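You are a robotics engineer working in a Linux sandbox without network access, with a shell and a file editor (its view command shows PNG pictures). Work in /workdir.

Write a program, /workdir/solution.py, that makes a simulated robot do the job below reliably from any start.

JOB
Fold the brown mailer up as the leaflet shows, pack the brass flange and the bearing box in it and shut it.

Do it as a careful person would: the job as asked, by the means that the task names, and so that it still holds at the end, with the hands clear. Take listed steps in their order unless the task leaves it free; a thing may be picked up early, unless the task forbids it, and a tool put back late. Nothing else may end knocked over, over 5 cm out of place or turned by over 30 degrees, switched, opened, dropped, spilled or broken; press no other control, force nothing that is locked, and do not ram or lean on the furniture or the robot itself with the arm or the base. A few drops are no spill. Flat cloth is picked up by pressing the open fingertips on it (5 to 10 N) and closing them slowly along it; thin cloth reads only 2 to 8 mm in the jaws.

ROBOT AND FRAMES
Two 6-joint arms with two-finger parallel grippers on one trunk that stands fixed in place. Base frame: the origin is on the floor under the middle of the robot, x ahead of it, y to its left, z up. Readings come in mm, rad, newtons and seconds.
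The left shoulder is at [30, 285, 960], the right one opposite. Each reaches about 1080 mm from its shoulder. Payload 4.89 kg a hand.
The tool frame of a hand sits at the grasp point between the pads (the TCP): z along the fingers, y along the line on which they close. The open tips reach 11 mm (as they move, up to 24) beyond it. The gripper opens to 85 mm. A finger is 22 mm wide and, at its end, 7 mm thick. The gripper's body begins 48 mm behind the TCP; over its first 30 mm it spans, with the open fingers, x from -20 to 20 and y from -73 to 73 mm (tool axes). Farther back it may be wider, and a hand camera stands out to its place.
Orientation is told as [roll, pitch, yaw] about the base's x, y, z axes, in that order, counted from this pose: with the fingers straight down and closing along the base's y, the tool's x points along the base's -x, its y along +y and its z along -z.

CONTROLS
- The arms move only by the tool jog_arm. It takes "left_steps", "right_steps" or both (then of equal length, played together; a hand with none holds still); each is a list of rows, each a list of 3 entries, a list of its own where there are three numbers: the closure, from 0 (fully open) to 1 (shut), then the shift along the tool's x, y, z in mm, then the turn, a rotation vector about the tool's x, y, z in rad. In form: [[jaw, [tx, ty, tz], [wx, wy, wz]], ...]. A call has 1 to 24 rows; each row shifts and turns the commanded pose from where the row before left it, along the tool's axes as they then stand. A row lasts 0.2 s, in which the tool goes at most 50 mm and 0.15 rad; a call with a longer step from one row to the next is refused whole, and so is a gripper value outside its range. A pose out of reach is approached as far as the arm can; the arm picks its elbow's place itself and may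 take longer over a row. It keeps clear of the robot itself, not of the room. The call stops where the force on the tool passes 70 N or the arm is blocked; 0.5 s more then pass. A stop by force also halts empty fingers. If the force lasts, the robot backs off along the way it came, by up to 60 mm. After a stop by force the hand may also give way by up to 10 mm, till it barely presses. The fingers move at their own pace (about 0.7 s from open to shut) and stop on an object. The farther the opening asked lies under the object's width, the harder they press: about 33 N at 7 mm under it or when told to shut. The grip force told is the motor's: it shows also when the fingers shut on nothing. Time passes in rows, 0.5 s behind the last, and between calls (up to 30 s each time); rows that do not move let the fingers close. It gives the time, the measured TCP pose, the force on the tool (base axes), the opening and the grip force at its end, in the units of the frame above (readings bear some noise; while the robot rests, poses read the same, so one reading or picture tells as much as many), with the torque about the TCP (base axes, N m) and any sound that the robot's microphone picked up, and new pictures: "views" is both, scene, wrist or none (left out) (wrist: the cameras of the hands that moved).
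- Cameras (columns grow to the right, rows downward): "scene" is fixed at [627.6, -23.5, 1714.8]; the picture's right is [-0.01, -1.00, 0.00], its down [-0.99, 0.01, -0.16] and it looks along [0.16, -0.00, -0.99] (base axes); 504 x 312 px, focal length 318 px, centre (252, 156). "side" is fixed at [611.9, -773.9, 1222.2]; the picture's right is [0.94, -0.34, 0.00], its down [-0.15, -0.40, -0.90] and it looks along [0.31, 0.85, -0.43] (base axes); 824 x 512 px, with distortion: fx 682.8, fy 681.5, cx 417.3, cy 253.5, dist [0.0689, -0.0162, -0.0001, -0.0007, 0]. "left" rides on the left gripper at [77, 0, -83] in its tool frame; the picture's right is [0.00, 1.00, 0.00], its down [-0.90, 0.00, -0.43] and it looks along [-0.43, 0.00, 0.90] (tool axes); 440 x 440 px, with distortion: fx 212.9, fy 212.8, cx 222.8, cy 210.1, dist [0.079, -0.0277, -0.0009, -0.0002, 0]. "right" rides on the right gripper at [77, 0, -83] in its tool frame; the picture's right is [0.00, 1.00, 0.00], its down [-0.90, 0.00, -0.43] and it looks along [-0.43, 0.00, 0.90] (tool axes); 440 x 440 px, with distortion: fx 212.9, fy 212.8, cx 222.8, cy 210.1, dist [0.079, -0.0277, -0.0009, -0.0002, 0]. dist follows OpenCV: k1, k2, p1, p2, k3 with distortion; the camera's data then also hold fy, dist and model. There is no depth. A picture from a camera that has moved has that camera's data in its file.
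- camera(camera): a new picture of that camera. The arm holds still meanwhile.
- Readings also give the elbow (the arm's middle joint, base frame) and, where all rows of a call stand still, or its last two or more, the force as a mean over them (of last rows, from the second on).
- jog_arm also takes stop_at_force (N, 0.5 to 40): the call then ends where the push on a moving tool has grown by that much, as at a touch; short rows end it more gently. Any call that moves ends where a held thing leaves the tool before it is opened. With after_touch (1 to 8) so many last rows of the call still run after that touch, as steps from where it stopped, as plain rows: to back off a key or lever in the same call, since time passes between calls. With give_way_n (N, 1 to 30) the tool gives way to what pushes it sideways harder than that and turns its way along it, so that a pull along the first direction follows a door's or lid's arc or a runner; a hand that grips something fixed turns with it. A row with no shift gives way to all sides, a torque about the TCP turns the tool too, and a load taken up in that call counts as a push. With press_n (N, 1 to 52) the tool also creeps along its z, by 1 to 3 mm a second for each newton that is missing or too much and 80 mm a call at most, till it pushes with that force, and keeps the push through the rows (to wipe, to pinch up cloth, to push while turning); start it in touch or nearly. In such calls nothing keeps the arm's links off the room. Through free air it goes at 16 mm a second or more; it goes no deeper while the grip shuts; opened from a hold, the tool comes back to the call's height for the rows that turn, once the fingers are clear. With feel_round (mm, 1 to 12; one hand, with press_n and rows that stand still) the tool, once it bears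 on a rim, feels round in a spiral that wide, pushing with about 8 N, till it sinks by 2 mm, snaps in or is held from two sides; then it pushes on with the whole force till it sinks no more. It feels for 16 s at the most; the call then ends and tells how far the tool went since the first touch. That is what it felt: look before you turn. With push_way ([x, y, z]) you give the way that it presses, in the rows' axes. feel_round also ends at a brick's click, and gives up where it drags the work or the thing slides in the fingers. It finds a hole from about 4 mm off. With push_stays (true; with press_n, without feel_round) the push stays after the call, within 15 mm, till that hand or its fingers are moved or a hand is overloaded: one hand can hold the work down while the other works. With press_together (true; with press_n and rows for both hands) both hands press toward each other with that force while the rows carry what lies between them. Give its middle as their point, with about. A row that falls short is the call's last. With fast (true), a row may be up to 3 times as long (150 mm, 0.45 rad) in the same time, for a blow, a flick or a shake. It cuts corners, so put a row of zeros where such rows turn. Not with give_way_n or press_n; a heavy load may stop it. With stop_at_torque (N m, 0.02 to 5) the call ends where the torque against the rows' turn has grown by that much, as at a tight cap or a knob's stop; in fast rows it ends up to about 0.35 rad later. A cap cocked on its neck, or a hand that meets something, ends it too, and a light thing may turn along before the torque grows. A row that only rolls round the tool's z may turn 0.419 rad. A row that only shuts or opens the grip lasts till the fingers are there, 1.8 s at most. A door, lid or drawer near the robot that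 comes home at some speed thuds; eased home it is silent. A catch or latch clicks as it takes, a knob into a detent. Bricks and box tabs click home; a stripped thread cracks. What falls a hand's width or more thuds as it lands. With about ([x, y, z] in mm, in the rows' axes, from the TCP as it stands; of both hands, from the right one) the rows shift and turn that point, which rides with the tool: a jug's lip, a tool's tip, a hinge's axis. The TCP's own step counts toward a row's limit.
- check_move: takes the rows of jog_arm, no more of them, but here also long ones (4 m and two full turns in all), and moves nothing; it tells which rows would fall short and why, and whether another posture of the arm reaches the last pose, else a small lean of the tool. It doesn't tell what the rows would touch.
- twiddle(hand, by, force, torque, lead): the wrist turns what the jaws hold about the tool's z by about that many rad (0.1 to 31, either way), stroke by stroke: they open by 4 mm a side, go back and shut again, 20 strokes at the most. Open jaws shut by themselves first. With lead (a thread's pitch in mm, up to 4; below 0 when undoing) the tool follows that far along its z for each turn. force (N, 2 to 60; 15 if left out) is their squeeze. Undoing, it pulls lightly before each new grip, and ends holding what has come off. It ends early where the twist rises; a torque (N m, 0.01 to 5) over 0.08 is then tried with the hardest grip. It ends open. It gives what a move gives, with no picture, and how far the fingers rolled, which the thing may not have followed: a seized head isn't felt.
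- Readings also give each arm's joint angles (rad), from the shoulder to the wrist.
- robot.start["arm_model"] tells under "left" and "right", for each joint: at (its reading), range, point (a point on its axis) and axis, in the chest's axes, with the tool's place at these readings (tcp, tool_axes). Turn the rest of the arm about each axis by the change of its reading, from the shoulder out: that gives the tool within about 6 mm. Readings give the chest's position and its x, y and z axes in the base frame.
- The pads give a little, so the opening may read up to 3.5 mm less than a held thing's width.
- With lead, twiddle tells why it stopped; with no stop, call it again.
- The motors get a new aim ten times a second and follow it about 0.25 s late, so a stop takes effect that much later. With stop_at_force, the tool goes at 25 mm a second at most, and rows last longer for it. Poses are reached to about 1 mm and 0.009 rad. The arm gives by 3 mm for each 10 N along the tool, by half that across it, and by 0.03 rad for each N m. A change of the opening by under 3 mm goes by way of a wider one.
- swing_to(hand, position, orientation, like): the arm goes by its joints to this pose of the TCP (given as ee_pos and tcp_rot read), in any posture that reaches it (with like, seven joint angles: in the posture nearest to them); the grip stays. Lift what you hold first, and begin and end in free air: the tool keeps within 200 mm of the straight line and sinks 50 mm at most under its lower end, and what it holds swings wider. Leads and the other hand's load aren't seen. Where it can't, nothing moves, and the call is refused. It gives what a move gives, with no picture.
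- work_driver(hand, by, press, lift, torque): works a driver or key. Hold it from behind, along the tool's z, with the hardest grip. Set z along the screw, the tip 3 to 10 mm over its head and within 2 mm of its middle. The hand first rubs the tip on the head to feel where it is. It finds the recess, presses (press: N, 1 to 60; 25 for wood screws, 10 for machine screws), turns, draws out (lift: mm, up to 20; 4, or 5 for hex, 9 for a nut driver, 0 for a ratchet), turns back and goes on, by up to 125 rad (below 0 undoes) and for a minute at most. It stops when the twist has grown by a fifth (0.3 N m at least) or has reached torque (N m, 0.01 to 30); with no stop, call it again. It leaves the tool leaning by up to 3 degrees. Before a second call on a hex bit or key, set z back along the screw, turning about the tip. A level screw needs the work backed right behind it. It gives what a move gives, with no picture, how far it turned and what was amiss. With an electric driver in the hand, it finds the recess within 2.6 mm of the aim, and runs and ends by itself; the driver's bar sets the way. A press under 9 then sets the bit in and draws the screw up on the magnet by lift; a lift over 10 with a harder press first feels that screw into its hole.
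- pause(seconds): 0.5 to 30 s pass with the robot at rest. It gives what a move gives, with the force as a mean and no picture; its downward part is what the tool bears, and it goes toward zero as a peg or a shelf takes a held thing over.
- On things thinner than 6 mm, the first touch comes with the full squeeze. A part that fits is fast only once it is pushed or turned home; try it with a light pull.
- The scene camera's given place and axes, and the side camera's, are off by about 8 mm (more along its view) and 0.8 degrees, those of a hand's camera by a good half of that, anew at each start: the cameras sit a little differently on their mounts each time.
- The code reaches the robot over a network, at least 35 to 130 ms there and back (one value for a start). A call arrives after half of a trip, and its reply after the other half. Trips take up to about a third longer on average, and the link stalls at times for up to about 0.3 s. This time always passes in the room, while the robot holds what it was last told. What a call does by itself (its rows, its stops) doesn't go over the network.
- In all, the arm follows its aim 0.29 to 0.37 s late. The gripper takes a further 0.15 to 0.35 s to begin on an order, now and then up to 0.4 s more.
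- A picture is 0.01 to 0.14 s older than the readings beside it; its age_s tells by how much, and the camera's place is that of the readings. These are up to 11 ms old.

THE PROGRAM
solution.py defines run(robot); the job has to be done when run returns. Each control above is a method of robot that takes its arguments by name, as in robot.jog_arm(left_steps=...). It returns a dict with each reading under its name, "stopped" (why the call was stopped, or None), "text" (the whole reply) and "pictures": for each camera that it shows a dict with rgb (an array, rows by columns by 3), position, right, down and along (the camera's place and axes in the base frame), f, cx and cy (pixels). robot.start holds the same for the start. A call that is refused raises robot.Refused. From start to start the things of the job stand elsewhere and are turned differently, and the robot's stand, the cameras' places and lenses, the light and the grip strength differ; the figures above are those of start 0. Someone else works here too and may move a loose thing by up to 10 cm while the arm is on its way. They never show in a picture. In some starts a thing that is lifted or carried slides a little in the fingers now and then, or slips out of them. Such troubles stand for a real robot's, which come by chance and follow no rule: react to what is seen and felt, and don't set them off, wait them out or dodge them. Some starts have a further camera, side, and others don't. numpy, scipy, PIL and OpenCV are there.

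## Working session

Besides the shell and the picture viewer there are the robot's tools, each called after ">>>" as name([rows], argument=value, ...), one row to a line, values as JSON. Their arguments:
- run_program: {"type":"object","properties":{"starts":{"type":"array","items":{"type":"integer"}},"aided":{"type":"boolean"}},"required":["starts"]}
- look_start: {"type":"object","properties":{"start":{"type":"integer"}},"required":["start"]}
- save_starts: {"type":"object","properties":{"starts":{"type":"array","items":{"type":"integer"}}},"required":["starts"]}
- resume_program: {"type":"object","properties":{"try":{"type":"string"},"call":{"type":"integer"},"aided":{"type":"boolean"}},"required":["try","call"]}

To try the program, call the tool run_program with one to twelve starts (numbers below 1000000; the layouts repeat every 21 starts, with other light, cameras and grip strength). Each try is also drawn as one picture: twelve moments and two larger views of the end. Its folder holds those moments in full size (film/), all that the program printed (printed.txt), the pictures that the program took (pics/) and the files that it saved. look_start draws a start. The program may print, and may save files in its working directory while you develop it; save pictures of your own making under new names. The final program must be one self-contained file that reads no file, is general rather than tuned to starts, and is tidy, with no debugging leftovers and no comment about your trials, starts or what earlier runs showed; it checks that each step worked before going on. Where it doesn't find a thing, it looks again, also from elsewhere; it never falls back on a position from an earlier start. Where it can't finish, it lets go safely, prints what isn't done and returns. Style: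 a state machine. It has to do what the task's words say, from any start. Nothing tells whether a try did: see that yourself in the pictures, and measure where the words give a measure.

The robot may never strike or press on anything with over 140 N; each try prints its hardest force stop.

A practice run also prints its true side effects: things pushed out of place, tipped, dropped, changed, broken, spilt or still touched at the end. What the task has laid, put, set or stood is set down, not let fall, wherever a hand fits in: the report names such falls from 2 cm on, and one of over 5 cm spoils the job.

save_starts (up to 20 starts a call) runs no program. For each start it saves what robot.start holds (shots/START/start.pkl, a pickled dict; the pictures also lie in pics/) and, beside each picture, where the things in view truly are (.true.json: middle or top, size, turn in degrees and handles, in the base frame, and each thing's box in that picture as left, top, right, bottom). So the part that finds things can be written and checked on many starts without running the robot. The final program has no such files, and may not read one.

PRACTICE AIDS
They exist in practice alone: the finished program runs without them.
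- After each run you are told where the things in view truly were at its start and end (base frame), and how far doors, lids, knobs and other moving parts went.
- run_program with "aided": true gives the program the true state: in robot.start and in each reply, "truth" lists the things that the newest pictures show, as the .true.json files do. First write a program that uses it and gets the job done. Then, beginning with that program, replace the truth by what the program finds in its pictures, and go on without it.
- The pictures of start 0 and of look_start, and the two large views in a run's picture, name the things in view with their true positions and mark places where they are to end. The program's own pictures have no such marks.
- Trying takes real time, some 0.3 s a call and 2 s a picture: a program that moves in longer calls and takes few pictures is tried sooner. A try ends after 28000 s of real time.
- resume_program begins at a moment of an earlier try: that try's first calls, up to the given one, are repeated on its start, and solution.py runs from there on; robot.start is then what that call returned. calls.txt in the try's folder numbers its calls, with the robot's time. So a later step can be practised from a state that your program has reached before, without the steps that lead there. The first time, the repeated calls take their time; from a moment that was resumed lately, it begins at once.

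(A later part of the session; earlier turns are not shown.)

>>> run_program(starts=[7,11,12,13,14,16,17,18,19], aided=true)

```text
start 7: the program ran to its end; ended at 742 s after 396 calls; force stops 0; side effects: none; picture: runs/047_start7/film.png
truly, at the start (base frame, mm): brown mailer middle [867.0, 5.0, 741.0], turned 131.0 degrees; brass flange middle [806.0, -331.0, 748.0], turned 110.0 degrees; brown mailer inside top [864.0, 3.0, 743.0], turned 131.0 degrees; bearing box middle [847.0, 369.0, 749.0], turned 118.0 degrees; brown mailer tuck flap middle [682.0, -153.0, 741.0], turned to -0.0 degrees (shut 90.0, open 0.0); brown mailer right inner wall middle [748.0, 144.0, 741.0], turned to 0.0 degrees (shut 90.0, open 0.0); brown mailer right wall top middle [769.0, 120.0, 741.0], turned to 0.0 degrees (shut 90.0, open 0.0); brown mailer lid middle [741.0, -102.0, 741.0], turned to -0.0 degrees (shut 90.0, open 0.0); brown mailer right outer wall middle [790.0, 95.0, 741.0], turned to -0.0 degrees (shut 90.0, open 0.0); brown mailer left lid wing middle [805.0, -178.0, 741.0], turned to 0.0 degrees (shut 90.0, open 0.0); brown mailer right front ear middle [859.0, 141.0, 741.0], turned to -0.0 degrees (shut 90.0, open 0.0); brown mailer right lid wing middle [677.0, -28.0, 741.0], turned to 0.0 degrees (shut 90.0, open 0.0); brown mailer right back ear middle [734.0, 34.0, 741.0], turned to 0.0 degrees (shut 90.0, open 0.0); brown mailer back wall middle [803.0, -49.0, 741.0], turned to -0.0 degrees (shut 90.0, open 0.0); brown mailer left back ear middle [875.0, -131.0, 741.0], turned to 0.0 degrees (shut 90.0, open 0.0); brown mailer front wall middle [930.0, 59.0, 741.0], turned to 0.0 degrees (shut 90.0, open 0.0)
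truly, at the end (base frame, mm): brown mailer middle [739.0, -30.0, 741.0], turned -88.0 degrees; brass flange middle [740.0, -59.0, 751.0], turned 107.0 degrees; brown mailer inside top [743.0, -30.0, 743.0], turned -88.0 degrees; bearing box middle [737.0, 8.0, 752.0], turned 93.0 degrees; brown mailer right front ear middle [711.0, -116.0, 770.0], turned to 89.5 degrees (shut 90.0, open 0.0); brown mailer right wall top middle [741.0, -116.0, 801.0], turned to 87.9 degrees (shut 90.0, open 0.0); brown mailer right outer wall middle [741.0, -119.0, 771.0], turned to 89.5 degrees (shut 90.0, open 0.0); brown mailer right inner wall middle [741.0, -112.0, 772.0], turned to 91.4 degrees (shut 90.0, open 0.0); brown mailer right lid wing middle [742.0, -106.0, 777.0], turned to 92.3 degrees (shut 90.0, open 0.0); brown mailer right back ear middle [771.0, -115.0, 769.0], turned to 89.5 degrees (shut 90.0, open 0.0); brown mailer left front ear middle [706.0, 54.0, 770.0], turned to 89.5 degrees (shut 90.0, open 0.0); brown mailer left wall top middle [737.0, 55.0, 801.0], turned to 87.3 degrees (shut 90.0, open 0.0); brown mailer front wall middle [684.0, -32.0, 771.0], turned to 89.1 degrees (shut 90.0, open 0.0); brown mailer tuck flap middle [688.0, -32.0, 770.0], turned to 88.3 degrees (shut 90.0, open 0.0); brown mailer left outer wall middle [736.0, 58.0, 771.0], turned to 89.5 degrees (shut 90.0, open 0.0); brown mailer left inner wall middle [737.0, 51.0, 772.0], turned to 92.0 degrees (shut 90.0, open 0.0)
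truly, parts that move: brown mailer tuck flap turns from 90 (shut) to 0 (open) degrees: -0 at the start, -0.1 to 107.5 on the way, 88.3 at the end; brown mailer right inner wall turns from 90 (shut) to 0 (open) degrees: 0 at the start, 0 to 109.7 on the way, 91.4 at the end; brown mailer right wall top turns from 90 (shut) to 0 (open) degrees: 0 at the start, 0 to 90.7 on the way, 87.9 at the end; brown mailer lid turns from 90 (shut) to 0 (open) degrees: -0 at the start, -0.6 to 91.2 on the way, 91.2 at the end; brown mailer right outer wall turns from 90 (shut) to 0 (open) degrees: -0 at the start, -1.9 to 90.3 on the way, 89.5 at the end; brown mailer left lid wing turns from 90 (shut) to 0 (open) degrees: 0 at the start, 0 to 164.5 on the way, 92.5 at the end; brown mailer right front ear turns from 90 (shut) to 0 (open) degrees: -0 at the start, -28.3 to 143.9 on the way, 89.5 at the end; brown mailer right lid wing turns from 90 (shut) to 0 (open) degrees: 0 at the start, 0 to 163.9 on the way, 92.3 at the end
pack: stopped in row 11 (left hand): the held thing left the tool; the commanded pose is now the measured one
The mailer is folded, packed and shut.

start 11: the program ran to its end; ended at 808 s after 444 calls; force stops 0; side effects: none; picture: runs/047_start11/film.png
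truly, at the start (base frame, mm): brown mailer middle [842.0, 162.0, 741.0], turned 132.0 degrees; brass flange middle [772.0, -263.0, 748.0], turned -179.0 degrees; brown mailer inside top [839.0, 160.0, 743.0], turned 132.0 degrees; bearing box middle [766.0, 397.0, 749.0], turned 29.0 degrees; brown mailer right inner wall middle [721.0, 299.0, 741.0], turned to 0.0 degrees (shut 90.0, open 0.0); brown mailer right wall top middle [742.0, 275.0, 741.0], turned to 0.0 degrees (shut 90.0, open 0.0); brown mailer right outer wall middle [764.0, 250.0, 741.0], turned to -0.0 degrees (shut 90.0, open 0.0); brown mailer right front ear middle [832.0, 298.0, 741.0], turned to -0.0 degrees (shut 90.0, open 0.0); brown mailer tuck flap middle [660.0, 1.0, 741.0], turned to -0.0 degrees (shut 90.0, open 0.0); brown mailer right back ear middle [709.0, 189.0, 741.0], turned to 0.0 degrees (shut 90.0, open 0.0); brown mailer left lid wing middle [784.0, -22.0, 741.0], turned to 0.0 degrees (shut 90.0, open 0.0); brown mailer lid middle [719.0, 52.0, 741.0], turned to -0.0 degrees (shut 90.0, open 0.0); brown mailer right lid wing middle [653.0, 126.0, 741.0], turned to 0.0 degrees (shut 90.0, open 0.0); brown mailer front wall middle [905.0, 217.0, 741.0], turned to 0.0 degrees (shut 90.0, open 0.0); brown mailer left back ear middle [853.0, 26.0, 741.0], turned to 0.0 degrees (shut 90.0, open 0.0); brown mailer back wall middle [780.0, 107.0, 741.0], turned to -0.0 degrees (shut 90.0, open 0.0)
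truly, at the end (base frame, mm): brown mailer middle [744.0, -26.0, 741.0], turned -90.0 degrees; brass flange middle [745.0, -54.0, 751.0], turned 165.0 degrees; brown mailer inside top [748.0, -26.0, 743.0], turned -90.0 degrees; bearing box middle [741.0, 12.0, 752.0], turned 1.0 degrees; brown mailer right front ear middle [714.0, -111.0, 770.0], turned to 89.5 degrees (shut 90.0, open 0.0); brown mailer right wall top middle [744.0, -111.0, 800.0], turned to 93.7 degrees (shut 90.0, open 0.0); brown mailer right outer wall middle [744.0, -115.0, 771.0], turned to 89.5 degrees (shut 90.0, open 0.0); brown mailer right inner wall middle [744.0, -107.0, 771.0], turned to 85.6 degrees (shut 90.0, open 0.0); brown mailer right lid wing middle [745.0, -102.0, 777.0], turned to 93.8 degrees (shut 90.0, open 0.0); brown mailer left front ear middle [714.0, 59.0, 770.0], turned to 89.5 degrees (shut 90.0, open 0.0); brown mailer right back ear middle [774.0, -111.0, 769.0], turned to 89.5 degrees (shut 90.0, open 0.0); brown mailer left wall top middle [745.0, 59.0, 800.0], turned to 91.8 degrees (shut 90.0, open 0.0); brown mailer front wall middle [690.0, -26.0, 771.0], turned to 89.1 degrees (shut 90.0, open 0.0); brown mailer left outer wall middle [745.0, 63.0, 771.0], turned to 89.5 degrees (shut 90.0, open 0.0); brown mailer tuck flap middle [693.0, -26.0, 770.0], turned to 88.3 degrees (shut 90.0, open 0.0); brown mailer left inner wall middle [745.0, 55.0, 771.0], turned to 87.5 degrees (shut 90.0, open 0.0)
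truly, parts that move: brown mailer right inner wall turns from 90 (shut) to 0 (open) degrees: 0 at the start, 0 to 109 on the way, 85.6 at the end; brown mailer right wall top turns from 90 (shut) to 0 (open) degrees: 0 at the start, 0 to 97.6 on the way, 93.7 at the end; brown mailer right outer wall turns from 90 (shut) to 0 (open) degrees: -0 at the start, -1.9 to 90.3 on the way, 89.5 at the end; brown mailer right front ear turns from 90 (shut) to 0 (open) degrees: -0 at the start, -27.9 to 145.4 on the way, 89.5 at the end; brown mailer tuck flap turns from 90 (shut) to 0 (open) degrees: -0 at the start, -0.3 to 108.6 on the way, 88.3 at the end; brown mailer right back ear turns from 90 (shut) to 0 (open) degrees: 0 at the start, -27.8 to 142.7 on the way, 89.5 at the end; brown mailer left lid wing turns from 90 (shut) to 0 (open) degrees: 0 at the start, 0 to 164.6 on the way, 92.1 at the end; brown mailer lid turns from 90 (shut) to 0 (open) degrees: -0 at the start, -0.8 to 91.3 on the way, 91.3 at the end
clear_table: the brass flange is not in the jaws
lid: the lid does not stay shut
The mailer is folded, packed and shut.

start 12: the program ran to its end; ended at 765 s after 406 calls; force stops 0; side effects: none; picture: runs/047_start12/film.png
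truly, at the start (base frame, mm): brown mailer middle [804.0, 152.0, 741.0], turned -143.0 degrees; brass flange middle [694.0, -120.0, 748.0], turned 162.0 degrees; brown mailer inside top [807.0, 149.0, 743.0], turned -143.0 degrees; bearing box middle [745.0, 466.0, 749.0], turned -107.0 degrees; brown mailer right inner wall middle [658.0, 41.0, 741.0], turned to 0.0 degrees (shut 90.0, open 0.0); brown mailer right wall top middle [684.0, 61.0, 741.0], turned to 0.0 degrees (shut 90.0, open 0.0); brown mailer right back ear middle [767.0, 21.0, 741.0], turned to 0.0 degrees (shut 90.0, open 0.0); brown mailer right outer wall middle [710.0, 81.0, 741.0], turned to -0.0 degrees (shut 90.0, open 0.0); brown mailer right lid wing middle [826.0, -40.0, 741.0], turned to 0.0 degrees (shut 90.0, open 0.0); brown mailer right front ear middle [668.0, 152.0, 741.0], turned to -0.0 degrees (shut 90.0, open 0.0); brown mailer back wall middle [855.0, 85.0, 741.0], turned to -0.0 degrees (shut 90.0, open 0.0); brown mailer lid middle [904.0, 20.0, 741.0], turned to -0.0 degrees (shut 90.0, open 0.0); brown mailer front wall middle [754.0, 218.0, 741.0], turned to 0.0 degrees (shut 90.0, open 0.0); brown mailer tuck flap middle [951.0, -43.0, 741.0], turned to -0.0 degrees (shut 90.0, open 0.0)
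truly, at the end (base frame, mm): brown mailer middle [639.0, -25.0, 741.0], turned -90.0 degrees; brass flange middle [639.0, -50.0, 751.0], turned 146.0 degrees; brown mailer inside top [643.0, -25.0, 743.0], turned -90.0 degrees; bearing box middle [639.0, 12.0, 752.0], turned -89.0 degrees; brown mailer right wall top middle [639.0, -110.0, 800.0], turned to 90.9 degrees (shut 90.0, open 0.0); brown mailer right front ear middle [608.0, -110.0, 770.0], turned to 89.5 degrees (shut 90.0, open 0.0); brown mailer right outer wall middle [639.0, -114.0, 771.0], turned to 89.5 degrees (shut 90.0, open 0.0); brown mailer right inner wall middle [639.0, -106.0, 771.0], turned to 88.4 degrees (shut 90.0, open 0.0); brown mailer right lid wing middle [640.0, -101.0, 777.0], turned to 94.0 degrees (shut 90.0, open 0.0); brown mailer right back ear middle [668.0, -110.0, 769.0], turned to 89.5 degrees (shut 90.0, open 0.0); brown mailer left wall top middle [640.0, 60.0, 801.0], turned to 89.4 degrees (shut 90.0, open 0.0); brown mailer left front ear middle [609.0, 60.0, 770.0], turned to 89.5 degrees (shut 90.0, open 0.0); brown mailer left outer wall middle [640.0, 64.0, 771.0], turned to 89.5 degrees (shut 90.0, open 0.0); brown mailer left inner wall middle [640.0, 56.0, 772.0], turned to 89.9 degrees (shut 90.0, open 0.0); brown mailer left lid wing middle [640.0, 51.0, 777.0], turned to 93.3 degrees (shut 90.0, open 0.0); brown mailer left back ear middle [669.0, 60.0, 769.0], turned to 89.5 degrees (shut 90.0, open 0.0)
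truly, parts that move: brown mailer right inner wall turns from 90 (shut) to 0 (open) degrees: 0 at the start, 0 to 109 on the way, 88.4 at the end; brown mailer right wall top turns from 90 (shut) to 0 (open) degrees: 0 at the start, 0 to 94.8 on the way, 90.9 at the end; brown mailer right back ear turns from 90 (shut) to 0 (open) degrees: 0 at the start, -27.8 to 141.7 on the way, 89.5 at the end; brown mailer right outer wall turns from 90 (shut) to 0 (open) degrees: -0 at the start, -2 to 90.4 on the way, 89.5 at the end; brown mailer right lid wing turns from 90 (shut) to 0 (open) degrees: 0 at the start, 0 to 167.7 on the way, 94 at the end; brown mailer right front ear turns from 90 (shut) to 0 (open) degrees: -0 at the start, -35.4 to 144.6 on the way, 89.5 at the end; brown mailer back wall turns from 90 (shut) to 0 (open) degrees: -0 at the start, -0 to 147.9 on the way, 91.3 at the end; brown mailer lid turns from 90 (shut) to 0 (open) degrees: -0 at the start, -1 to 91.2 on the way, 91.2 at the end
The mailer is folded, packed and shut.

start 13: the program ran to its end; ended at 767 s after 402 calls; force stops 0; side effects: none; picture: runs/047_start13/film.png
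truly, at the start (base frame, mm): brown mailer middle [687.0, 61.0, 741.0], turned -86.0 degrees; brass flange middle [866.0, -220.0, 748.0], turned 64.0 degrees; brown mailer inside top [691.0, 61.0, 743.0], turned -86.0 degrees; bearing box middle [841.0, 238.0, 749.0], turned -12.0 degrees; brown mailer left inner wall middle [674.0, 243.0, 741.0], turned to 0.0 degrees (shut 90.0, open 0.0); brown mailer left wall top middle [676.0, 211.0, 741.0], turned to 0.0 degrees (shut 90.0, open 0.0); brown mailer left outer wall middle [679.0, 178.0, 741.0], turned to -0.0 degrees (shut 90.0, open 0.0); brown mailer left back ear middle [761.0, 175.0, 741.0], turned to 0.0 degrees (shut 90.0, open 0.0); brown mailer left front ear middle [597.0, 163.0, 741.0], turned to -0.0 degrees (shut 90.0, open 0.0); brown mailer left lid wing middle [846.0, 171.0, 741.0], turned to 0.0 degrees (shut 90.0, open 0.0); brown mailer back wall middle [771.0, 67.0, 741.0], turned to -0.0 degrees (shut 90.0, open 0.0); brown mailer front wall middle [604.0, 55.0, 741.0], turned to 0.0 degrees (shut 90.0, open 0.0); brown mailer lid middle [852.0, 73.0, 741.0], turned to -0.0 degrees (shut 90.0, open 0.0); brown mailer tuck flap middle [930.0, 79.0, 741.0], turned to -0.0 degrees (shut 90.0, open 0.0)
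truly, at the end (base frame, mm): brown mailer middle [643.0, -25.0, 741.0], turned -89.0 degrees; brass flange middle [644.0, -52.0, 751.0], turned 49.0 degrees; brown mailer inside top [647.0, -25.0, 743.0], turned -89.0 degrees; bearing box middle [644.0, 13.0, 752.0], turned 2.0 degrees; brown mailer right wall top middle [644.0, -110.0, 800.0], turned to 91.4 degrees (shut 90.0, open 0.0); brown mailer right front ear middle [613.0, -110.0, 770.0], turned to 89.5 degrees (shut 90.0, open 0.0); brown mailer right outer wall middle [644.0, -113.0, 771.0], turned to 89.5 degrees (shut 90.0, open 0.0); brown mailer right inner wall middle [644.0, -106.0, 771.0], turned to 87.9 degrees (shut 90.0, open 0.0); brown mailer right lid wing middle [645.0, -100.0, 777.0], turned to 94.0 degrees (shut 90.0, open 0.0); brown mailer right back ear middle [674.0, -110.0, 769.0], turned to 89.5 degrees (shut 90.0, open 0.0); brown mailer left wall top middle [643.0, 60.0, 801.0], turned to 90.2 degrees (shut 90.0, open 0.0); brown mailer left front ear middle [612.0, 60.0, 770.0], turned to 89.5 degrees (shut 90.0, open 0.0); brown mailer left outer wall middle [643.0, 64.0, 771.0], turned to 89.5 degrees (shut 90.0, open 0.0); brown mailer left inner wall middle [643.0, 57.0, 772.0], turned to 89.1 degrees (shut 90.0, open 0.0); brown mailer left lid wing middle [643.0, 52.0, 777.0], turned to 92.0 degrees (shut 90.0, open 0.0); brown mailer left back ear middle [672.0, 61.0, 769.0], turned to 89.5 degrees (shut 90.0, open 0.0)
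truly, parts that move: brown mailer left inner wall turns from 90 (shut) to 0 (open) degrees: 0 at the start, 0 to 108.5 on the way, 89.1 at the end; brown mailer left wall top turns from 90 (shut) to 0 (open) degrees: 0 at the start, 0 to 93.9 on the way, 90.2 at the end; brown mailer left outer wall turns from 90 (shut) to 0 (open) degrees: -0 at the start, -1.9 to 90.4 on the way, 89.5 at the end; brown mailer left back ear turns from 90 (shut) to 0 (open) degrees: 0 at the start, -27.8 to 140.8 on the way, 89.5 at the end; brown mailer left front ear turns from 90 (shut) to 0 (open) degrees: -0 at the start, -29.5 to 141.7 on the way, 89.5 at the end; brown mailer left lid wing turns from 90 (shut) to 0 (open) degrees: 0 at the start, 0 to 164.6 on the way, 92 at the end; brown mailer back wall turns from 90 (shut) to 0 (open) degrees: -0 at the start, -0 to 148.3 on the way, 91.3 at the end; brown mailer front wall turns from 90 (shut) to 0 (open) degrees: 0 at the start, -0.1 to 147.4 on the way, 89 at the end
The mailer is folded, packed and shut.

start 14: the program ran to its end; ended at 588 s after 326 calls; force stops 1, the hardest at 70 N; side effects: none; picture: runs/047_start14/film.png
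truly, at the start (base frame, mm): brown mailer middle [733.0, -41.0, 741.0], turned -78.0 degrees; brass flange middle [691.0, -246.0, 748.0], turned 73.0 degrees; brown mailer inside top [737.0, -40.0, 743.0], turned -78.0 degrees; bearing box middle [713.0, 321.0, 749.0], turned 34.0 degrees; brown mailer right inner wall middle [772.0, -220.0, 741.0], turned to 0.0 degrees (shut 90.0, open 0.0); brown mailer right front ear middle [676.0, -165.0, 741.0], turned to -0.0 degrees (shut 90.0, open 0.0); brown mailer right wall top middle [765.0, -188.0, 741.0], turned to 0.0 degrees (shut 90.0, open 0.0); brown mailer right outer wall middle [758.0, -156.0, 741.0], turned to -0.0 degrees (shut 90.0, open 0.0); brown mailer right back ear middle [836.0, -130.0, 741.0], turned to 0.0 degrees (shut 90.0, open 0.0); brown mailer front wall middle [652.0, -59.0, 741.0], turned to 0.0 degrees (shut 90.0, open 0.0); brown mailer left inner wall middle [695.0, 138.0, 741.0], turned to 0.0 degrees (shut 90.0, open 0.0); brown mailer back wall middle [815.0, -23.0, 741.0], turned to -0.0 degrees (shut 90.0, open 0.0); brown mailer right lid wing middle [916.0, -102.0, 741.0], turned to 0.0 degrees (shut 90.0, open 0.0); brown mailer left wall top middle [701.0, 106.0, 741.0], turned to 0.0 degrees (shut 90.0, open 0.0); brown mailer left outer wall middle [708.0, 74.0, 741.0], turned to -0.0 degrees (shut 90.0, open 0.0); brown mailer left front ear middle [630.0, 48.0, 741.0], turned to -0.0 degrees (shut 90.0, open 0.0)
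truly, at the end (base frame, mm): brown mailer middle [591.0, -5.0, 741.0], turned -90.0 degrees; brass flange middle [665.0, -345.0, 748.0], turned 73.0 degrees; brown mailer inside top [595.0, -5.0, 743.0], turned -90.0 degrees; bearing box middle [713.0, 321.0, 749.0], turned 34.0 degrees; brown mailer right wall top middle [592.0, -130.0, 791.0], turned to 55.7 degrees (shut 90.0, open 0.0); brown mailer left inner wall middle [590.0, 178.0, 742.0], turned to -0.0 degrees (shut 90.0, open 0.0); brown mailer right inner wall middle [592.0, -104.0, 809.0], turned to 41.1 degrees (shut 90.0, open 0.0); brown mailer right lid wing middle [655.0, -103.0, 853.0], turned to 0.2 degrees (shut 90.0, open 0.0); brown mailer left lid wing middle [654.0, 94.0, 853.0], turned to 0.1 degrees (shut 90.0, open 0.0); brown mailer left wall top middle [590.0, 146.0, 742.0], turned to 0.0 degrees (shut 90.0, open 0.0); brown mailer right outer wall middle [592.0, -112.0, 765.0], turned to 50.8 degrees (shut 90.0, open 0.0); brown mailer right front ear middle [559.0, -93.0, 771.0], turned to 83.8 degrees (shut 90.0, open 0.0); brown mailer left front ear middle [558.0, 82.0, 771.0], turned to 82.9 degrees (shut 90.0, open 0.0); brown mailer left outer wall middle [590.0, 113.0, 742.0], turned to 0.5 degrees (shut 90.0, open 0.0); brown mailer right back ear middle [625.0, -93.0, 772.0], turned to 82.6 degrees (shut 90.0, open 0.0); brown mailer left back ear middle [624.0, 84.0, 772.0], turned to 80.8 degrees (shut 90.0, open 0.0)
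truly, parts that move: brown mailer right inner wall turns from 90 (shut) to 0 (open) degrees: 0 at the start, 0 to 81.2 on the way, 41.1 at the end; brown mailer right front ear turns from 90 (shut) to 0 (open) degrees: -0 at the start, -32.2 to 143.4 on the way, 83.8 at the end; brown mailer right wall top turns from 90 (shut) to 0 (open) degrees: 0 at the start, -0.1 to 96.6 on the way, 55.7 at the end; brown mailer right outer wall turns from 90 (shut) to 0 (open) degrees: -0 at the start, -0.1 to 90.3 on the way, 50.8 at the end; brown mailer right back ear turns from 90 (shut) to 0 (open) degrees: 0 at the start, -27.9 to 141.7 on the way, 82.6 at the end; brown mailer front wall turns from 90 (shut) to 0 (open) degrees: 0 at the start, -0.1 to 148 on the way, 85.7 at the end; brown mailer left inner wall turns from 90 (shut) to 0 (open) degrees: 0 at the start, 0 to 0 on the way, -0 at the end; brown mailer back wall turns from 90 (shut) to 0 (open) degrees: -0 at the start, -0.1 to 148.4 on the way, 84.7 at the end
sides: stopped in row 3 (left hand): the force on the tool passed its limit at 70 N (the readings are from after the stop); the commanded pose is now the measured one
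sides: the mailer is not to be seen as it should be
sides: the mailer is not to be seen as it should be
sides: the mailer is not to be seen as it should be
sides: the mailer is not to be seen as it should be
sides: the mailer is not to be seen as it should be
Not finished: gave up at "sides"; this step and those after it are not done.

start 16: the program ran to its end; ended at 987 s after 555 calls; force stops 0; side effects: none; picture: runs/047_start16/film.png
truly, at the start (base frame, mm): brown mailer middle [803.0, 0.0, 741.0], turned 154.0 degrees; brass flange middle [641.0, -332.0, 748.0], turned 114.0 degrees; brown mailer inside top [801.0, -4.0, 743.0], turned 154.0 degrees; bearing box middle [647.0, 249.0, 749.0], turned -79.0 degrees; brown mailer tuck flap middle [696.0, -219.0, 741.0], turned to -0.0 degrees (shut 90.0, open 0.0); brown mailer lid middle [731.0, -149.0, 741.0], turned to -0.0 degrees (shut 90.0, open 0.0); brown mailer right lid wing middle [642.0, -106.0, 741.0], turned to 0.0 degrees (shut 90.0, open 0.0); brown mailer left lid wing middle [819.0, -193.0, 741.0], turned to 0.0 degrees (shut 90.0, open 0.0); brown mailer back wall middle [766.0, -76.0, 741.0], turned to -0.0 degrees (shut 90.0, open 0.0); brown mailer right inner wall middle [638.0, 80.0, 741.0], turned to 0.0 degrees (shut 90.0, open 0.0); brown mailer right back ear middle [669.0, -27.0, 741.0], turned to 0.0 degrees (shut 90.0, open 0.0); brown mailer right wall top middle [667.0, 66.0, 741.0], turned to 0.0 degrees (shut 90.0, open 0.0); brown mailer left back ear middle [865.0, -122.0, 741.0], turned to 0.0 degrees (shut 90.0, open 0.0); brown mailer right front ear middle [741.0, 121.0, 741.0], turned to -0.0 degrees (shut 90.0, open 0.0); brown mailer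 right outer wall middle [697.0, 51.0, 741.0], turned to -0.0 degrees (shut 90.0, open 0.0); brown mailer left outer wall middle [909.0, -52.0, 741.0], turned to -0.0 degrees (shut 90.0, open 0.0)
truly, at the end (base frame, mm): brown mailer middle [631.0, -31.0, 741.0], turned -87.0 degrees; brass flange middle [633.0, -58.0, 751.0], turned 107.0 degrees; brown mailer inside top [635.0, -31.0, 743.0], turned -87.0 degrees; bearing box middle [627.0, 8.0, 752.0], turned -88.0 degrees; brown mailer right wall top middle [636.0, -116.0, 801.0], turned to 89.2 degrees (shut 90.0, open 0.0); brown mailer right lid wing middle [632.0, -106.0, 813.0], turned to 96.3 degrees (shut 90.0, open 0.0); brown mailer right front ear middle [602.0, -118.0, 772.0], turned to 89.4 degrees (shut 90.0, open 0.0); brown mailer right outer wall middle [636.0, -119.0, 771.0], turned to 89.5 degrees (shut 90.0, open 0.0); brown mailer right inner wall middle [635.0, -112.0, 772.0], turned to 90.1 degrees (shut 90.0, open 0.0); brown mailer tuck flap middle [572.0, -34.0, 864.0], turned to 25.5 degrees (shut 90.0, open 0.0); brown mailer right back ear middle [665.0, -114.0, 769.0], turned to 89.5 degrees (shut 90.0, open 0.0); brown mailer left wall top middle [627.0, 54.0, 801.0], turned to 88.2 degrees (shut 90.0, open 0.0); brown mailer left lid wing middle [625.0, 44.0, 813.0], turned to 94.8 degrees (shut 90.0, open 0.0); brown mailer left front ear middle [594.0, 52.0, 772.0], turned to 89.4 degrees (shut 90.0, open 0.0); brown mailer left outer wall middle [627.0, 58.0, 771.0], turned to 89.5 degrees (shut 90.0, open 0.0); brown mailer lid middle [641.0, -30.0, 830.0], turned to 54.3 degrees (shut 90.0, open 0.0)
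truly, parts that move: brown mailer tuck flap turns from 90 (shut) to 0 (open) degrees: -0 at the start, -0.1 to 105.5 on the way, 25.5 at the end; brown mailer lid turns from 90 (shut) to 0 (open) degrees: -0 at the start, -1.7 to 87.7 on the way, 54.3 at the end; brown mailer right lid wing turns from 90 (shut) to 0 (open) degrees: 0 at the start, 0 to 171.3 on the way, 96.3 at the end; brown mailer left lid wing turns from 90 (shut) to 0 (open) degrees: 0 at the start, 0 to 171.7 on the way, 94.8 at the end; brown mailer back wall turns from 90 (shut) to 0 (open) degrees: -0 at the start, -0 to 147.7 on the way, 91.3 at the end; brown mailer right inner wall turns from 90 (shut) to 0 (open) degrees: 0 at the start, 0 to 109.5 on the way, 90.1 at the end; brown mailer right back ear turns from 90 (shut) to 0 (open) degrees: 0 at the start, -27.1 to 141.1 on the way, 89.5 at the end; brown mailer right wall top turns from 90 (shut) to 0 (open) degrees: 0 at the start, 0 to 93.6 on the way, 89.2 at the end
lid: the lid does not stay shut
lid: the lid does not stay shut
lid: the lid does not stay shut
lid: the lid does not stay shut
lid: the lid does not stay shut
lid: the lid does not stay shut
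Not finished: gave up at "lid"; this step and those after it are not done.

start 17: the program ran to its end; ended at 803 s after 425 calls; force stops 0; side effects: none; picture: runs/047_start17/film.png
truly, at the start (base frame, mm): brown mailer middle [802.0, -155.0, 741.0], turned 8.0 degrees; brass flange middle [779.0, -345.0, 748.0], turned 138.0 degrees; brown mailer inside top [802.0, -151.0, 743.0], turned 8.0 degrees; bearing box middle [720.0, 196.0, 749.0], turned 92.0 degrees; brown mailer left front ear middle [706.0, -252.0, 741.0], turned to -0.0 degrees (shut 90.0, open 0.0); brown mailer left lid wing middle [682.0, -4.0, 741.0], turned to 0.0 degrees (shut 90.0, open 0.0); brown mailer tuck flap middle [768.0, 86.0, 741.0], turned to -0.0 degrees (shut 90.0, open 0.0); brown mailer front wall middle [814.0, -237.0, 741.0], turned to 0.0 degrees (shut 90.0, open 0.0); brown mailer left inner wall middle [621.0, -181.0, 741.0], turned to -0.0 degrees (shut 90.0, open 0.0); brown mailer left wall top middle [653.0, -176.0, 741.0], turned to -0.0 degrees (shut 90.0, open 0.0); brown mailer left outer wall middle [686.0, -171.0, 741.0], turned to -0.0 degrees (shut 90.0, open 0.0); brown mailer lid middle [779.0, 9.0, 741.0], turned to -0.0 degrees (shut 90.0, open 0.0); brown mailer left back ear middle [683.0, -89.0, 741.0], turned to 0.0 degrees (shut 90.0, open 0.0)
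truly, at the end (base frame, mm): brown mailer middle [686.0, -20.0, 741.0], turned -90.0 degrees; brass flange middle [687.0, -47.0, 751.0], turned 139.0 degrees; brown mailer inside top [690.0, -20.0, 743.0], turned -90.0 degrees; bearing box middle [685.0, 19.0, 752.0], turned 90.0 degrees; brown mailer right wall top middle [686.0, -106.0, 800.0], turned to 90.8 degrees (shut 90.0, open 0.0); brown mailer right front ear middle [655.0, -105.0, 770.0], turned to 89.5 degrees (shut 90.0, open 0.0); brown mailer right outer wall middle [686.0, -109.0, 771.0], turned to 89.5 degrees (shut 90.0, open 0.0); brown mailer right inner wall middle [686.0, -102.0, 771.0], turned to 88.5 degrees (shut 90.0, open 0.0); brown mailer right lid wing middle [686.0, -97.0, 777.0], turned to 92.3 degrees (shut 90.0, open 0.0); brown mailer left wall top middle [687.0, 65.0, 801.0], turned to 88.3 degrees (shut 90.0, open 0.0); brown mailer left front ear middle [656.0, 65.0, 770.0], turned to 89.5 degrees (shut 90.0, open 0.0); brown mailer right back ear middle [715.0, -106.0, 769.0], turned to 89.5 degrees (shut 90.0, open 0.0); brown mailer left outer wall middle [687.0, 68.0, 771.0], turned to 89.5 degrees (shut 90.0, open 0.0); brown mailer left inner wall middle [687.0, 61.0, 772.0], turned to 91.0 degrees (shut 90.0, open 0.0); brown mailer left lid wing middle [687.0, 56.0, 777.0], turned to 91.1 degrees (shut 90.0, open 0.0); brown mailer left back ear middle [716.0, 65.0, 769.0], turned to 89.5 degrees (shut 90.0, open 0.0)
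truly, parts that move: brown mailer left front ear turns from 90 (shut) to 0 (open) degrees: -0 at the start, -33.9 to 146.3 on the way, 89.5 at the end; brown mailer left lid wing turns from 90 (shut) to 0 (open) degrees: 0 at the start, 0 to 163.8 on the way, 91.1 at the end; brown mailer tuck flap turns from 90 (shut) to 0 (open) degrees: -0 at the start, -0 to 109.4 on the way, 88.3 at the end; brown mailer front wall turns from 90 (shut) to 0 (open) degrees: 0 at the start, -0.1 to 148.4 on the way, 89.1 at the end; brown mailer left inner wall turns from 90 (shut) to 0 (open) degrees: -0 at the start, -0 to 108.9 on the way, 91 at the end; brown mailer left wall top turns from 90 (shut) to 0 (open) degrees: -0 at the start, -0 to 95.9 on the way, 88.3 at the end; brown mailer left outer wall turns from 90 (shut) to 0 (open) degrees: -0 at the start, -1.9 to 90.4 on the way, 89.5 at the end; brown mailer lid turns from 90 (shut) to 0 (open) degrees: -0 at the start, -0.9 to 91.3 on the way, 91.2 at the end
The mailer is folded, packed and shut.

start 18: the program ran to its end; ended at 763 s after 389 calls; force stops 0; side effects: none; picture: runs/047_start18/film.png
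truly, at the start (base frame, mm): brown mailer middle [834.0, -82.0, 741.0], turned 50.0 degrees; brass flange middle [858.0, -298.0, 748.0], turned -90.0 degrees; brown mailer inside top [831.0, -79.0, 743.0], turned 50.0 degrees; bearing box middle [862.0, 355.0, 749.0], turned -136.0 degrees; brown mailer left inner wall middle [717.0, -223.0, 741.0], turned to 0.0 degrees (shut 90.0, open 0.0); brown mailer left wall top middle [738.0, -198.0, 741.0], turned to 0.0 degrees (shut 90.0, open 0.0); brown mailer left front ear middle [828.0, -218.0, 741.0], turned to -0.0 degrees (shut 90.0, open 0.0); brown mailer left outer wall middle [759.0, -173.0, 741.0], turned to -0.0 degrees (shut 90.0, open 0.0); brown mailer left back ear middle [702.0, -113.0, 741.0], turned to 0.0 degrees (shut 90.0, open 0.0); brown mailer front wall middle [898.0, -135.0, 741.0], turned to 0.0 degrees (shut 90.0, open 0.0); brown mailer left lid wing middle [644.0, -52.0, 741.0], turned to 0.0 degrees (shut 90.0, open 0.0); brown mailer back wall middle [770.0, -28.0, 741.0], turned to -0.0 degrees (shut 90.0, open 0.0)
truly, at the end (base frame, mm): brown mailer middle [738.0, -30.0, 741.0], turned -91.0 degrees; brass flange middle [735.0, -59.0, 751.0], turned -94.0 degrees; brown mailer inside top [742.0, -30.0, 743.0], turned -91.0 degrees; bearing box middle [738.0, 9.0, 752.0], turned -90.0 degrees; brown mailer right front ear middle [706.0, -115.0, 770.0], turned to 89.5 degrees (shut 90.0, open 0.0); brown mailer right wall top middle [737.0, -115.0, 801.0], turned to 87.4 degrees (shut 90.0, open 0.0); brown mailer right outer wall middle [737.0, -118.0, 771.0], turned to 89.5 degrees (shut 90.0, open 0.0); brown mailer right inner wall middle [737.0, -111.0, 772.0], turned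 to 91.9 degrees (shut 90.0, open 0.0); brown mailer right lid wing middle [738.0, -106.0, 777.0], turned to 92.2 degrees (shut 90.0, open 0.0); brown mailer right back ear middle [767.0, -115.0, 769.0], turned to 89.5 degrees (shut 90.0, open 0.0); brown mailer left front ear middle [708.0, 56.0, 770.0], turned to 89.5 degrees (shut 90.0, open 0.0); brown mailer left wall top middle [739.0, 55.0, 801.0], turned to 90.0 degrees (shut 90.0, open 0.0); brown mailer front wall middle [683.0, -29.0, 771.0], turned to 88.9 degrees (shut 90.0, open 0.0); brown mailer tuck flap middle [686.0, -29.0, 770.0], turned to 88.3 degrees (shut 90.0, open 0.0); brown mailer left outer wall middle [739.0, 59.0, 771.0], turned to 89.5 degrees (shut 90.0, open 0.0); brown mailer left inner wall middle [739.0, 52.0, 772.0], turned to 89.3 degrees (shut 90.0, open 0.0)
truly, parts that move: brown mailer left inner wall turns from 90 (shut) to 0 (open) degrees: 0 at the start, 0 to 108.9 on the way, 89.3 at the end; brown mailer left wall top turns from 90 (shut) to 0 (open) degrees: 0 at the start, 0 to 97.2 on the way, 90 at the end; brown mailer left front ear turns from 90 (shut) to 0 (open) degrees: -0 at the start, -27.9 to 144.9 on the way, 89.5 at the end; brown mailer left outer wall turns from 90 (shut) to 0 (open) degrees: -0 at the start, -1.9 to 90.4 on the way, 89.5 at the end; brown mailer left back ear turns from 90 (shut) to 0 (open) degrees: 0 at the start, -27.8 to 142.4 on the way, 89.5 at the end; brown mailer front wall turns from 90 (shut) to 0 (open) degrees: 0 at the start, -0.1 to 146.9 on the way, 88.9 at the end; brown mailer left lid wing turns from 90 (shut) to 0 (open) degrees: 0 at the start, 0 to 164.5 on the way, 92.5 at the end; brown mailer back wall turns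 from 90 (shut) to 0 (open) degrees: -0 at the start, -0 to 148.2 on the way, 91.3 at the end
The mailer is folded, packed and shut.

start 19: the program ran to its end; ended at 725 s after 400 calls; force stops 0; side effects: none; picture: runs/047_start19/film.png
truly, at the start (base frame, mm): brown mailer middle [784.0, 19.0, 741.0], turned -25.0 degrees; brass flange middle [764.0, -259.0, 748.0], turned 171.0 degrees; brown mailer inside top [785.0, 23.0, 743.0], turned -25.0 degrees; bearing box middle [730.0, 310.0, 749.0], turned 135.0 degrees; brown mailer left inner wall middle [618.0, 98.0, 741.0], turned to 0.0 degrees (shut 90.0, open 0.0); brown mailer left wall top middle [647.0, 84.0, 741.0], turned to 0.0 degrees (shut 90.0, open 0.0); brown mailer left front ear middle [650.0, -8.0, 741.0], turned to -0.0 degrees (shut 90.0, open 0.0); brown mailer left back ear middle [721.0, 140.0, 741.0], turned to 0.0 degrees (shut 90.0, open 0.0); brown mailer left outer wall middle [677.0, 70.0, 741.0], turned to -0.0 degrees (shut 90.0, open 0.0); brown mailer left lid wing middle [766.0, 211.0, 741.0], turned to 0.0 degrees (shut 90.0, open 0.0); brown mailer front wall middle [748.0, -56.0, 741.0], turned to 0.0 degrees (shut 90.0, open 0.0); brown mailer back wall middle [820.0, 95.0, 741.0], turned to -0.0 degrees (shut 90.0, open 0.0); brown mailer right front ear middle [846.0, -102.0, 741.0], turned to -0.0 degrees (shut 90.0, open 0.0); brown mailer lid middle [855.0, 168.0, 741.0], turned to -0.0 degrees (shut 90.0, open 0.0)
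truly, at the end (base frame, mm): brown mailer middle [637.0, -28.0, 741.0], turned -89.0 degrees; brass flange middle [639.0, -54.0, 751.0], turned 159.0 degrees; brown mailer inside top [641.0, -28.0, 743.0], turned -89.0 degrees; bearing box middle [634.0, 10.0, 752.0], turned -178.0 degrees; brown mailer right wall top middle [638.0, -113.0, 801.0], turned to 89.4 degrees (shut 90.0, open 0.0); brown mailer right front ear middle [607.0, -114.0, 770.0], turned to 89.5 degrees (shut 90.0, open 0.0); brown mailer right outer wall middle [638.0, -117.0, 771.0], turned to 89.5 degrees (shut 90.0, open 0.0); brown mailer right inner wall middle [638.0, -110.0, 772.0], turned to 89.9 degrees (shut 90.0, open 0.0); brown mailer right lid wing middle [639.0, -105.0, 777.0], turned to 91.5 degrees (shut 90.0, open 0.0); brown mailer right back ear middle [668.0, -113.0, 769.0], turned to 89.5 degrees (shut 90.0, open 0.0); brown mailer left wall top middle [635.0, 57.0, 800.0], turned to 91.8 degrees (shut 90.0, open 0.0); brown mailer left front ear middle [604.0, 56.0, 770.0], turned to 89.5 degrees (shut 90.0, open 0.0); brown mailer left outer wall middle [635.0, 60.0, 771.0], turned to 89.5 degrees (shut 90.0, open 0.0); brown mailer left inner wall middle [635.0, 53.0, 771.0], turned to 87.5 degrees (shut 90.0, open 0.0); brown mailer left lid wing middle [636.0, 48.0, 777.0], turned to 92.4 degrees (shut 90.0, open 0.0); brown mailer front wall middle [582.0, -29.0, 771.0], turned to 89.0 degrees (shut 90.0, open 0.0)
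truly, parts that move: brown mailer left inner wall turns from 90 (shut) to 0 (open) degrees: 0 at the start, 0 to 108.3 on the way, 87.5 at the end; brown mailer left wall top turns from 90 (shut) to 0 (open) degrees: 0 at the start, 0 to 98.1 on the way, 91.8 at the end; brown mailer left front ear turns from 90 (shut) to 0 (open) degrees: -0 at the start, -33.6 to 144.1 on the way, 89.5 at the end; brown mailer left back ear turns from 90 (shut) to 0 (open) degrees: 0 at the start, -27.9 to 141 on the way, 89.5 at the end; brown mailer left outer wall turns from 90 (shut) to 0 (open) degrees: -0 at the start, -1.9 to 90.3 on the way, 89.5 at the end; brown mailer left lid wing turns from 90 (shut) to 0 (open) degrees: 0 at the start, 0 to 166.6 on the way, 92.4 at the end; brown mailer front wall turns from 90 (shut) to 0 (open) degrees: 0 at the start, -0.1 to 148.3 on the way, 89 at the end; brown mailer back wall turns from 90 (shut) to 0 (open) degrees: -0 at the start, -0 to 148.4 on the way, 91.3 at the end
clear_table: a finger came down on the bearing box
The mailer is folded, packed and shut.
```

```bash
cd /workdir && ls && wc -l dev/p*.py && cat build.sh resume.sh && ls runs | tail -30
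```

```text
build.sh
dev
pics
resume.sh
runs
shots
solution.py
start0
view
  224 dev/p1_core.py
  299 dev/p2_vision.py
  455 dev/p3_steps.py
  319 dev/p4_job.py
 1297 total
#!/bin/bash
# build.sh [final | extra python line]
cd /workdir
cat dev/p1_core.py dev/p2_vision.py dev/p3_steps.py dev/p4_job.py > solution.py
[ "$1" = final ] && exit
cat dev/hooks.py >> solution.py; echo "$1" >> solution.py
python3 -c "import solution"
#!/bin/bash
# resume.sh TRY CALL [extra line] [file with trial(job)]
cd /workdir
./build.sh "$3"
python3 -c "print('RESUME =', ($2, open('runs/$1/state_$2.pkl','rb').read()))" >> solution.py
[ -n "$4" ] && cat "$4" >> solution.py
python3 -c "import solution"
039_start2
039_start7
039_start8
039_start9
040_start7
040_start8
041_start0
041_start1
041_start10
041_start15
041_start2
041_start3
041_start4
041_start5
041_start6
041_start9
042_start3
043_start3
044_start3
045_start4
046_start4
047_start11
047_start12
047_start13
047_start14
047_start16
047_start17
047_start18
047_start19
047_start7
```

```bash
cd /workdir && cat dev/p1_core.py
```

```text
"""Folds the brown mailer, packs the bearing box and the brass flange in it and shuts it.

The flat blank is dragged till it overhangs the table's edge, so that a fingertip can get under its walls.
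The hand cameras, calibrated on the blank, tell the mailer's place and folds between the steps.
Lengths are in mm, angles in degrees and forces in N.
"""
import math
import re
from collections import Counter, namedtuple

import cv2
import numpy as np
from scipy.spatial.transform import Rotation

HANDS = ('left', 'right')
SIDE = {'left': 1, 'right': -1}          # sign of base y on each hand's side
TABLE = 740.0                            # height of the table top
DOWN = np.diag([-1.0, 1.0, -1.0])        # tool axes with the fingers straight down
UP = np.array([0.0, 0.0, 1.0])

Pose = namedtuple('Pose', 'p R jaw')


class Trouble(Exception):
    """A step went wrong; the hands draw back and its state begins anew."""


# ---------------------------------------------------------------- geometry

def vec(*a):
    return np.array(a, float)


def unit(v):
    return np.asarray(v, float) / np.linalg.norm(v)


def sin(deg):
    return math.sin(math.radians(deg))


def cos(deg):
    return math.cos(math.radians(deg))


def wrap(deg, period=360.0):
    return (deg + period / 2) % period - period / 2


def turn(axis, deg):
    return cv2.Rodrigues(unit(axis) * math.radians(deg))[0]


def axes(z, x):
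    """Tool axes with the fingers along z and the camera as near to x as can be."""
    z = unit(z)
    x = unit(np.asarray(x, float) - z * np.dot(x, z))
    return np.stack([x, np.cross(z, x), z], 1)


def jaw_for(gap):
    return float(np.clip(1 - gap / 85, 0, 1))


def tip_length(gap):
    """How far the fingertips reach beyond the TCP at this opening."""
    return math.sqrt(57.15 ** 2 - (gap / 2 - 5.44) ** 2) - 32.56


def tip_pose(tip, R, gap=0.0):
    """The pose that puts the middle between the fingertips at tip."""
    return Pose(np.asarray(tip, float) - R[:, 2] * tip_length(gap), R, jaw_for(gap))


def shifted(pose, by):
    return pose._replace(p=pose.p + by)


def backed(pose, mm):
    return shifted(pose, -mm * pose.R[:, 2])


def raised(pose, mm):
    return shifted(pose, mm * UP)


def opened(pose, gap):
    return pose._replace(jaw=jaw_for(gap))


class Frame:
    """A place on the table top: origin and turn about the vertical."""

    def __init__(self, x, y, yaw):
        self.origin, self.yaw, self.Q = vec(x, y, TABLE), wrap(yaw), turn(UP, yaw)

    def point(self, *p):
        return self.origin + self.Q @ vec(*p)

    def local(self, p):
        return (np.asarray(p, float) - self.origin) @ self.Q

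    def pose(self, tip, z, x, gap=0.0):
        return tip_pose(self.point(*tip), self.Q @ axes(z, x), gap)

    def hand_at(self, *p):
        """The hand on whose side of the frame's origin this point lies."""
        return 'left' if (self.Q @ vec(*p))[1] > 0 else 'right'


# ---------------------------------------------------------------- the arms

def shoulder(hand):
    return vec(60, 420 * SIDE[hand], 960)


def in_reach(hand, tip, z, spare=0.0):
    """Whether the wrist can stand behind these fingertip places, with the fingers along z."""
    wrist = np.asarray(tip) - 266 * unit(z) - shoulder(hand)
    return np.hypot(np.hypot(wrist[..., 0], wrist[..., 1]) - 106, wrist[..., 2]) < 808 - spare


def standby(hand):
    return Pose(vec(520, 330 * SIDE[hand], 960), DOWN, 1.0)


class Arms:
    """Moves the hands along lists of poses and keeps track of their commanded poses."""

    def __init__(self, robot):
        self.robot, self.reply = robot, robot.start
        self.aim = {h: self.measured(h) for h in HANDS}
        self.clicks = 0

    def measured(self, hand):
        R = Rotation.from_euler('xyz', self.reply[hand + '_tcp_rot']).as_matrix() @ DOWN
        return Pose(vec(*self.reply[hand + '_ee_pos']), R, jaw_for(self.gap(hand)))

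    def gap(self, hand):
        return float(self.reply[hand + '_grip_width'])

    def force(self, hand):
        return vec(*self.reply.get(hand + '_mean force', self.reply[hand + '_contact_force']))

    def call(self, control, **arguments):
        try:
            self.reply = getattr(self.robot, control)(**arguments)
        except self.robot.Refused as refusal:
            raise Trouble(str(refusal))
        self.clicks += sum(line.count('click') for line in self.reply['text'].splitlines() if 'heard' in line)
        return self.reply['stopped']

    def pause(self, seconds):
        self.call('pause', seconds=seconds)

    def swing(self, hand, pose):
        """Goes through free air by the joints; this also sets the commanded pose exactly."""
        rpy = Rotation.from_matrix(pose.R @ DOWN.T).as_euler('xyz')
        why = self.call('swing_to', hand=hand, position=pose.p.tolist(), orientation=rpy.tolist(),
                        like=self.reply[hand + '_joint angles'])
        self.aim[hand] = (self.measured(hand) if why else pose)._replace(jaw=self.aim[hand].jaw)
        if why:
            raise Trouble(why)

    def _rows(self, paths, step, twist):
        """Cuts the paths into poses one row apart, the hands in step with each other."""
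        rows = {h: [] for h in paths}
        last = {h: self.aim[h] for h in paths}
        for goals in zip(*paths.values()):
            goals = dict(zip(paths, goals))
            spin = {h: Rotation.from_matrix(last[h].R.T @ g.R).as_rotvec() for h, g in goals.items()}
            n = max(max(np.linalg.norm(g.p - last[h].p) / step, np.linalg.norm(spin[h]) / twist)
                    for h, g in goals.items())
            n = max(1, math.ceil(n - 1e-6))
            for h, g in goals.items():
                for k in np.arange(1, n + 1) / n:
                    rows[h].append(Pose(last[h].p + (g.p - last[h].p) * k,
                                        last[h].R @ cv2.Rodrigues(spin[h] * k)[0], g.jaw))
            last = goals
        return rows

    def move(self, paths, step=45.0, twist=0.14, rest=0, loaded=False, **options):
        """paths: hand -> list of poses. Returns True if a force limit in options ended the move.

        Card that leaves the jaws stops a call too; unless the hand is loaded, the move then goes on.
        """
        rows = self._rows(paths, step, twist)
        rows = {h: rows[h] + rows[h][-1:] * rest for h in rows}
        restarts = 0
        while any(rows.values()):
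            steps = {h + '_steps': [[b.jaw, (a.R.T @ (b.p - a.p)).tolist(),
                                     Rotation.from_matrix(a.R.T @ b.R).as_rotvec().tolist()]
                                    for a, b in zip([self.aim[h]] + rows[h], rows[h][:24])] for h in rows}
            why = self.call('jog_arm', views='none', **steps, **options)
            if not why:
                self.aim.update({h: rows[h][:24][-1] for h in rows})
                rows = {h: rows[h][24:] for h in rows}
                continue
            row = re.search(r'row (\d+)', why)
            row = min(int(row.group(1)) if row else 1, len(next(iter(rows.values())))) - 1
            self.aim.update({h: self.measured(h)._replace(jaw=rows[h][row].jaw) for h in rows})
            if 'as was asked' in why:
                return True
            restarts += 1
            if loaded or 'left the tool' not in why or restarts > 3:
                raise Trouble(why)
            rows = self._rows({h: rows[h][row:] for h in rows}, step, twist)
        return False

    def go(self, hand, *poses, **options):
        return self.move({hand: list(poses)}, **options)

    def grip(self, hand, gap, rest=2):
        self.go(hand, opened(self.aim[hand], gap), rest=rest)

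    def set_out(self, hand, pose):
        """Sets the jaws as the pose has them and swings there."""
        if abs(self.aim[hand].jaw - pose.jaw) > 0.01:
            self.go(hand, self.aim[hand]._replace(jaw=pose.jaw))
        self.swing(hand, pose)

    def stand_by(self, *hands):
        for hand in hands:
            self.swing(hand, standby(hand))
```

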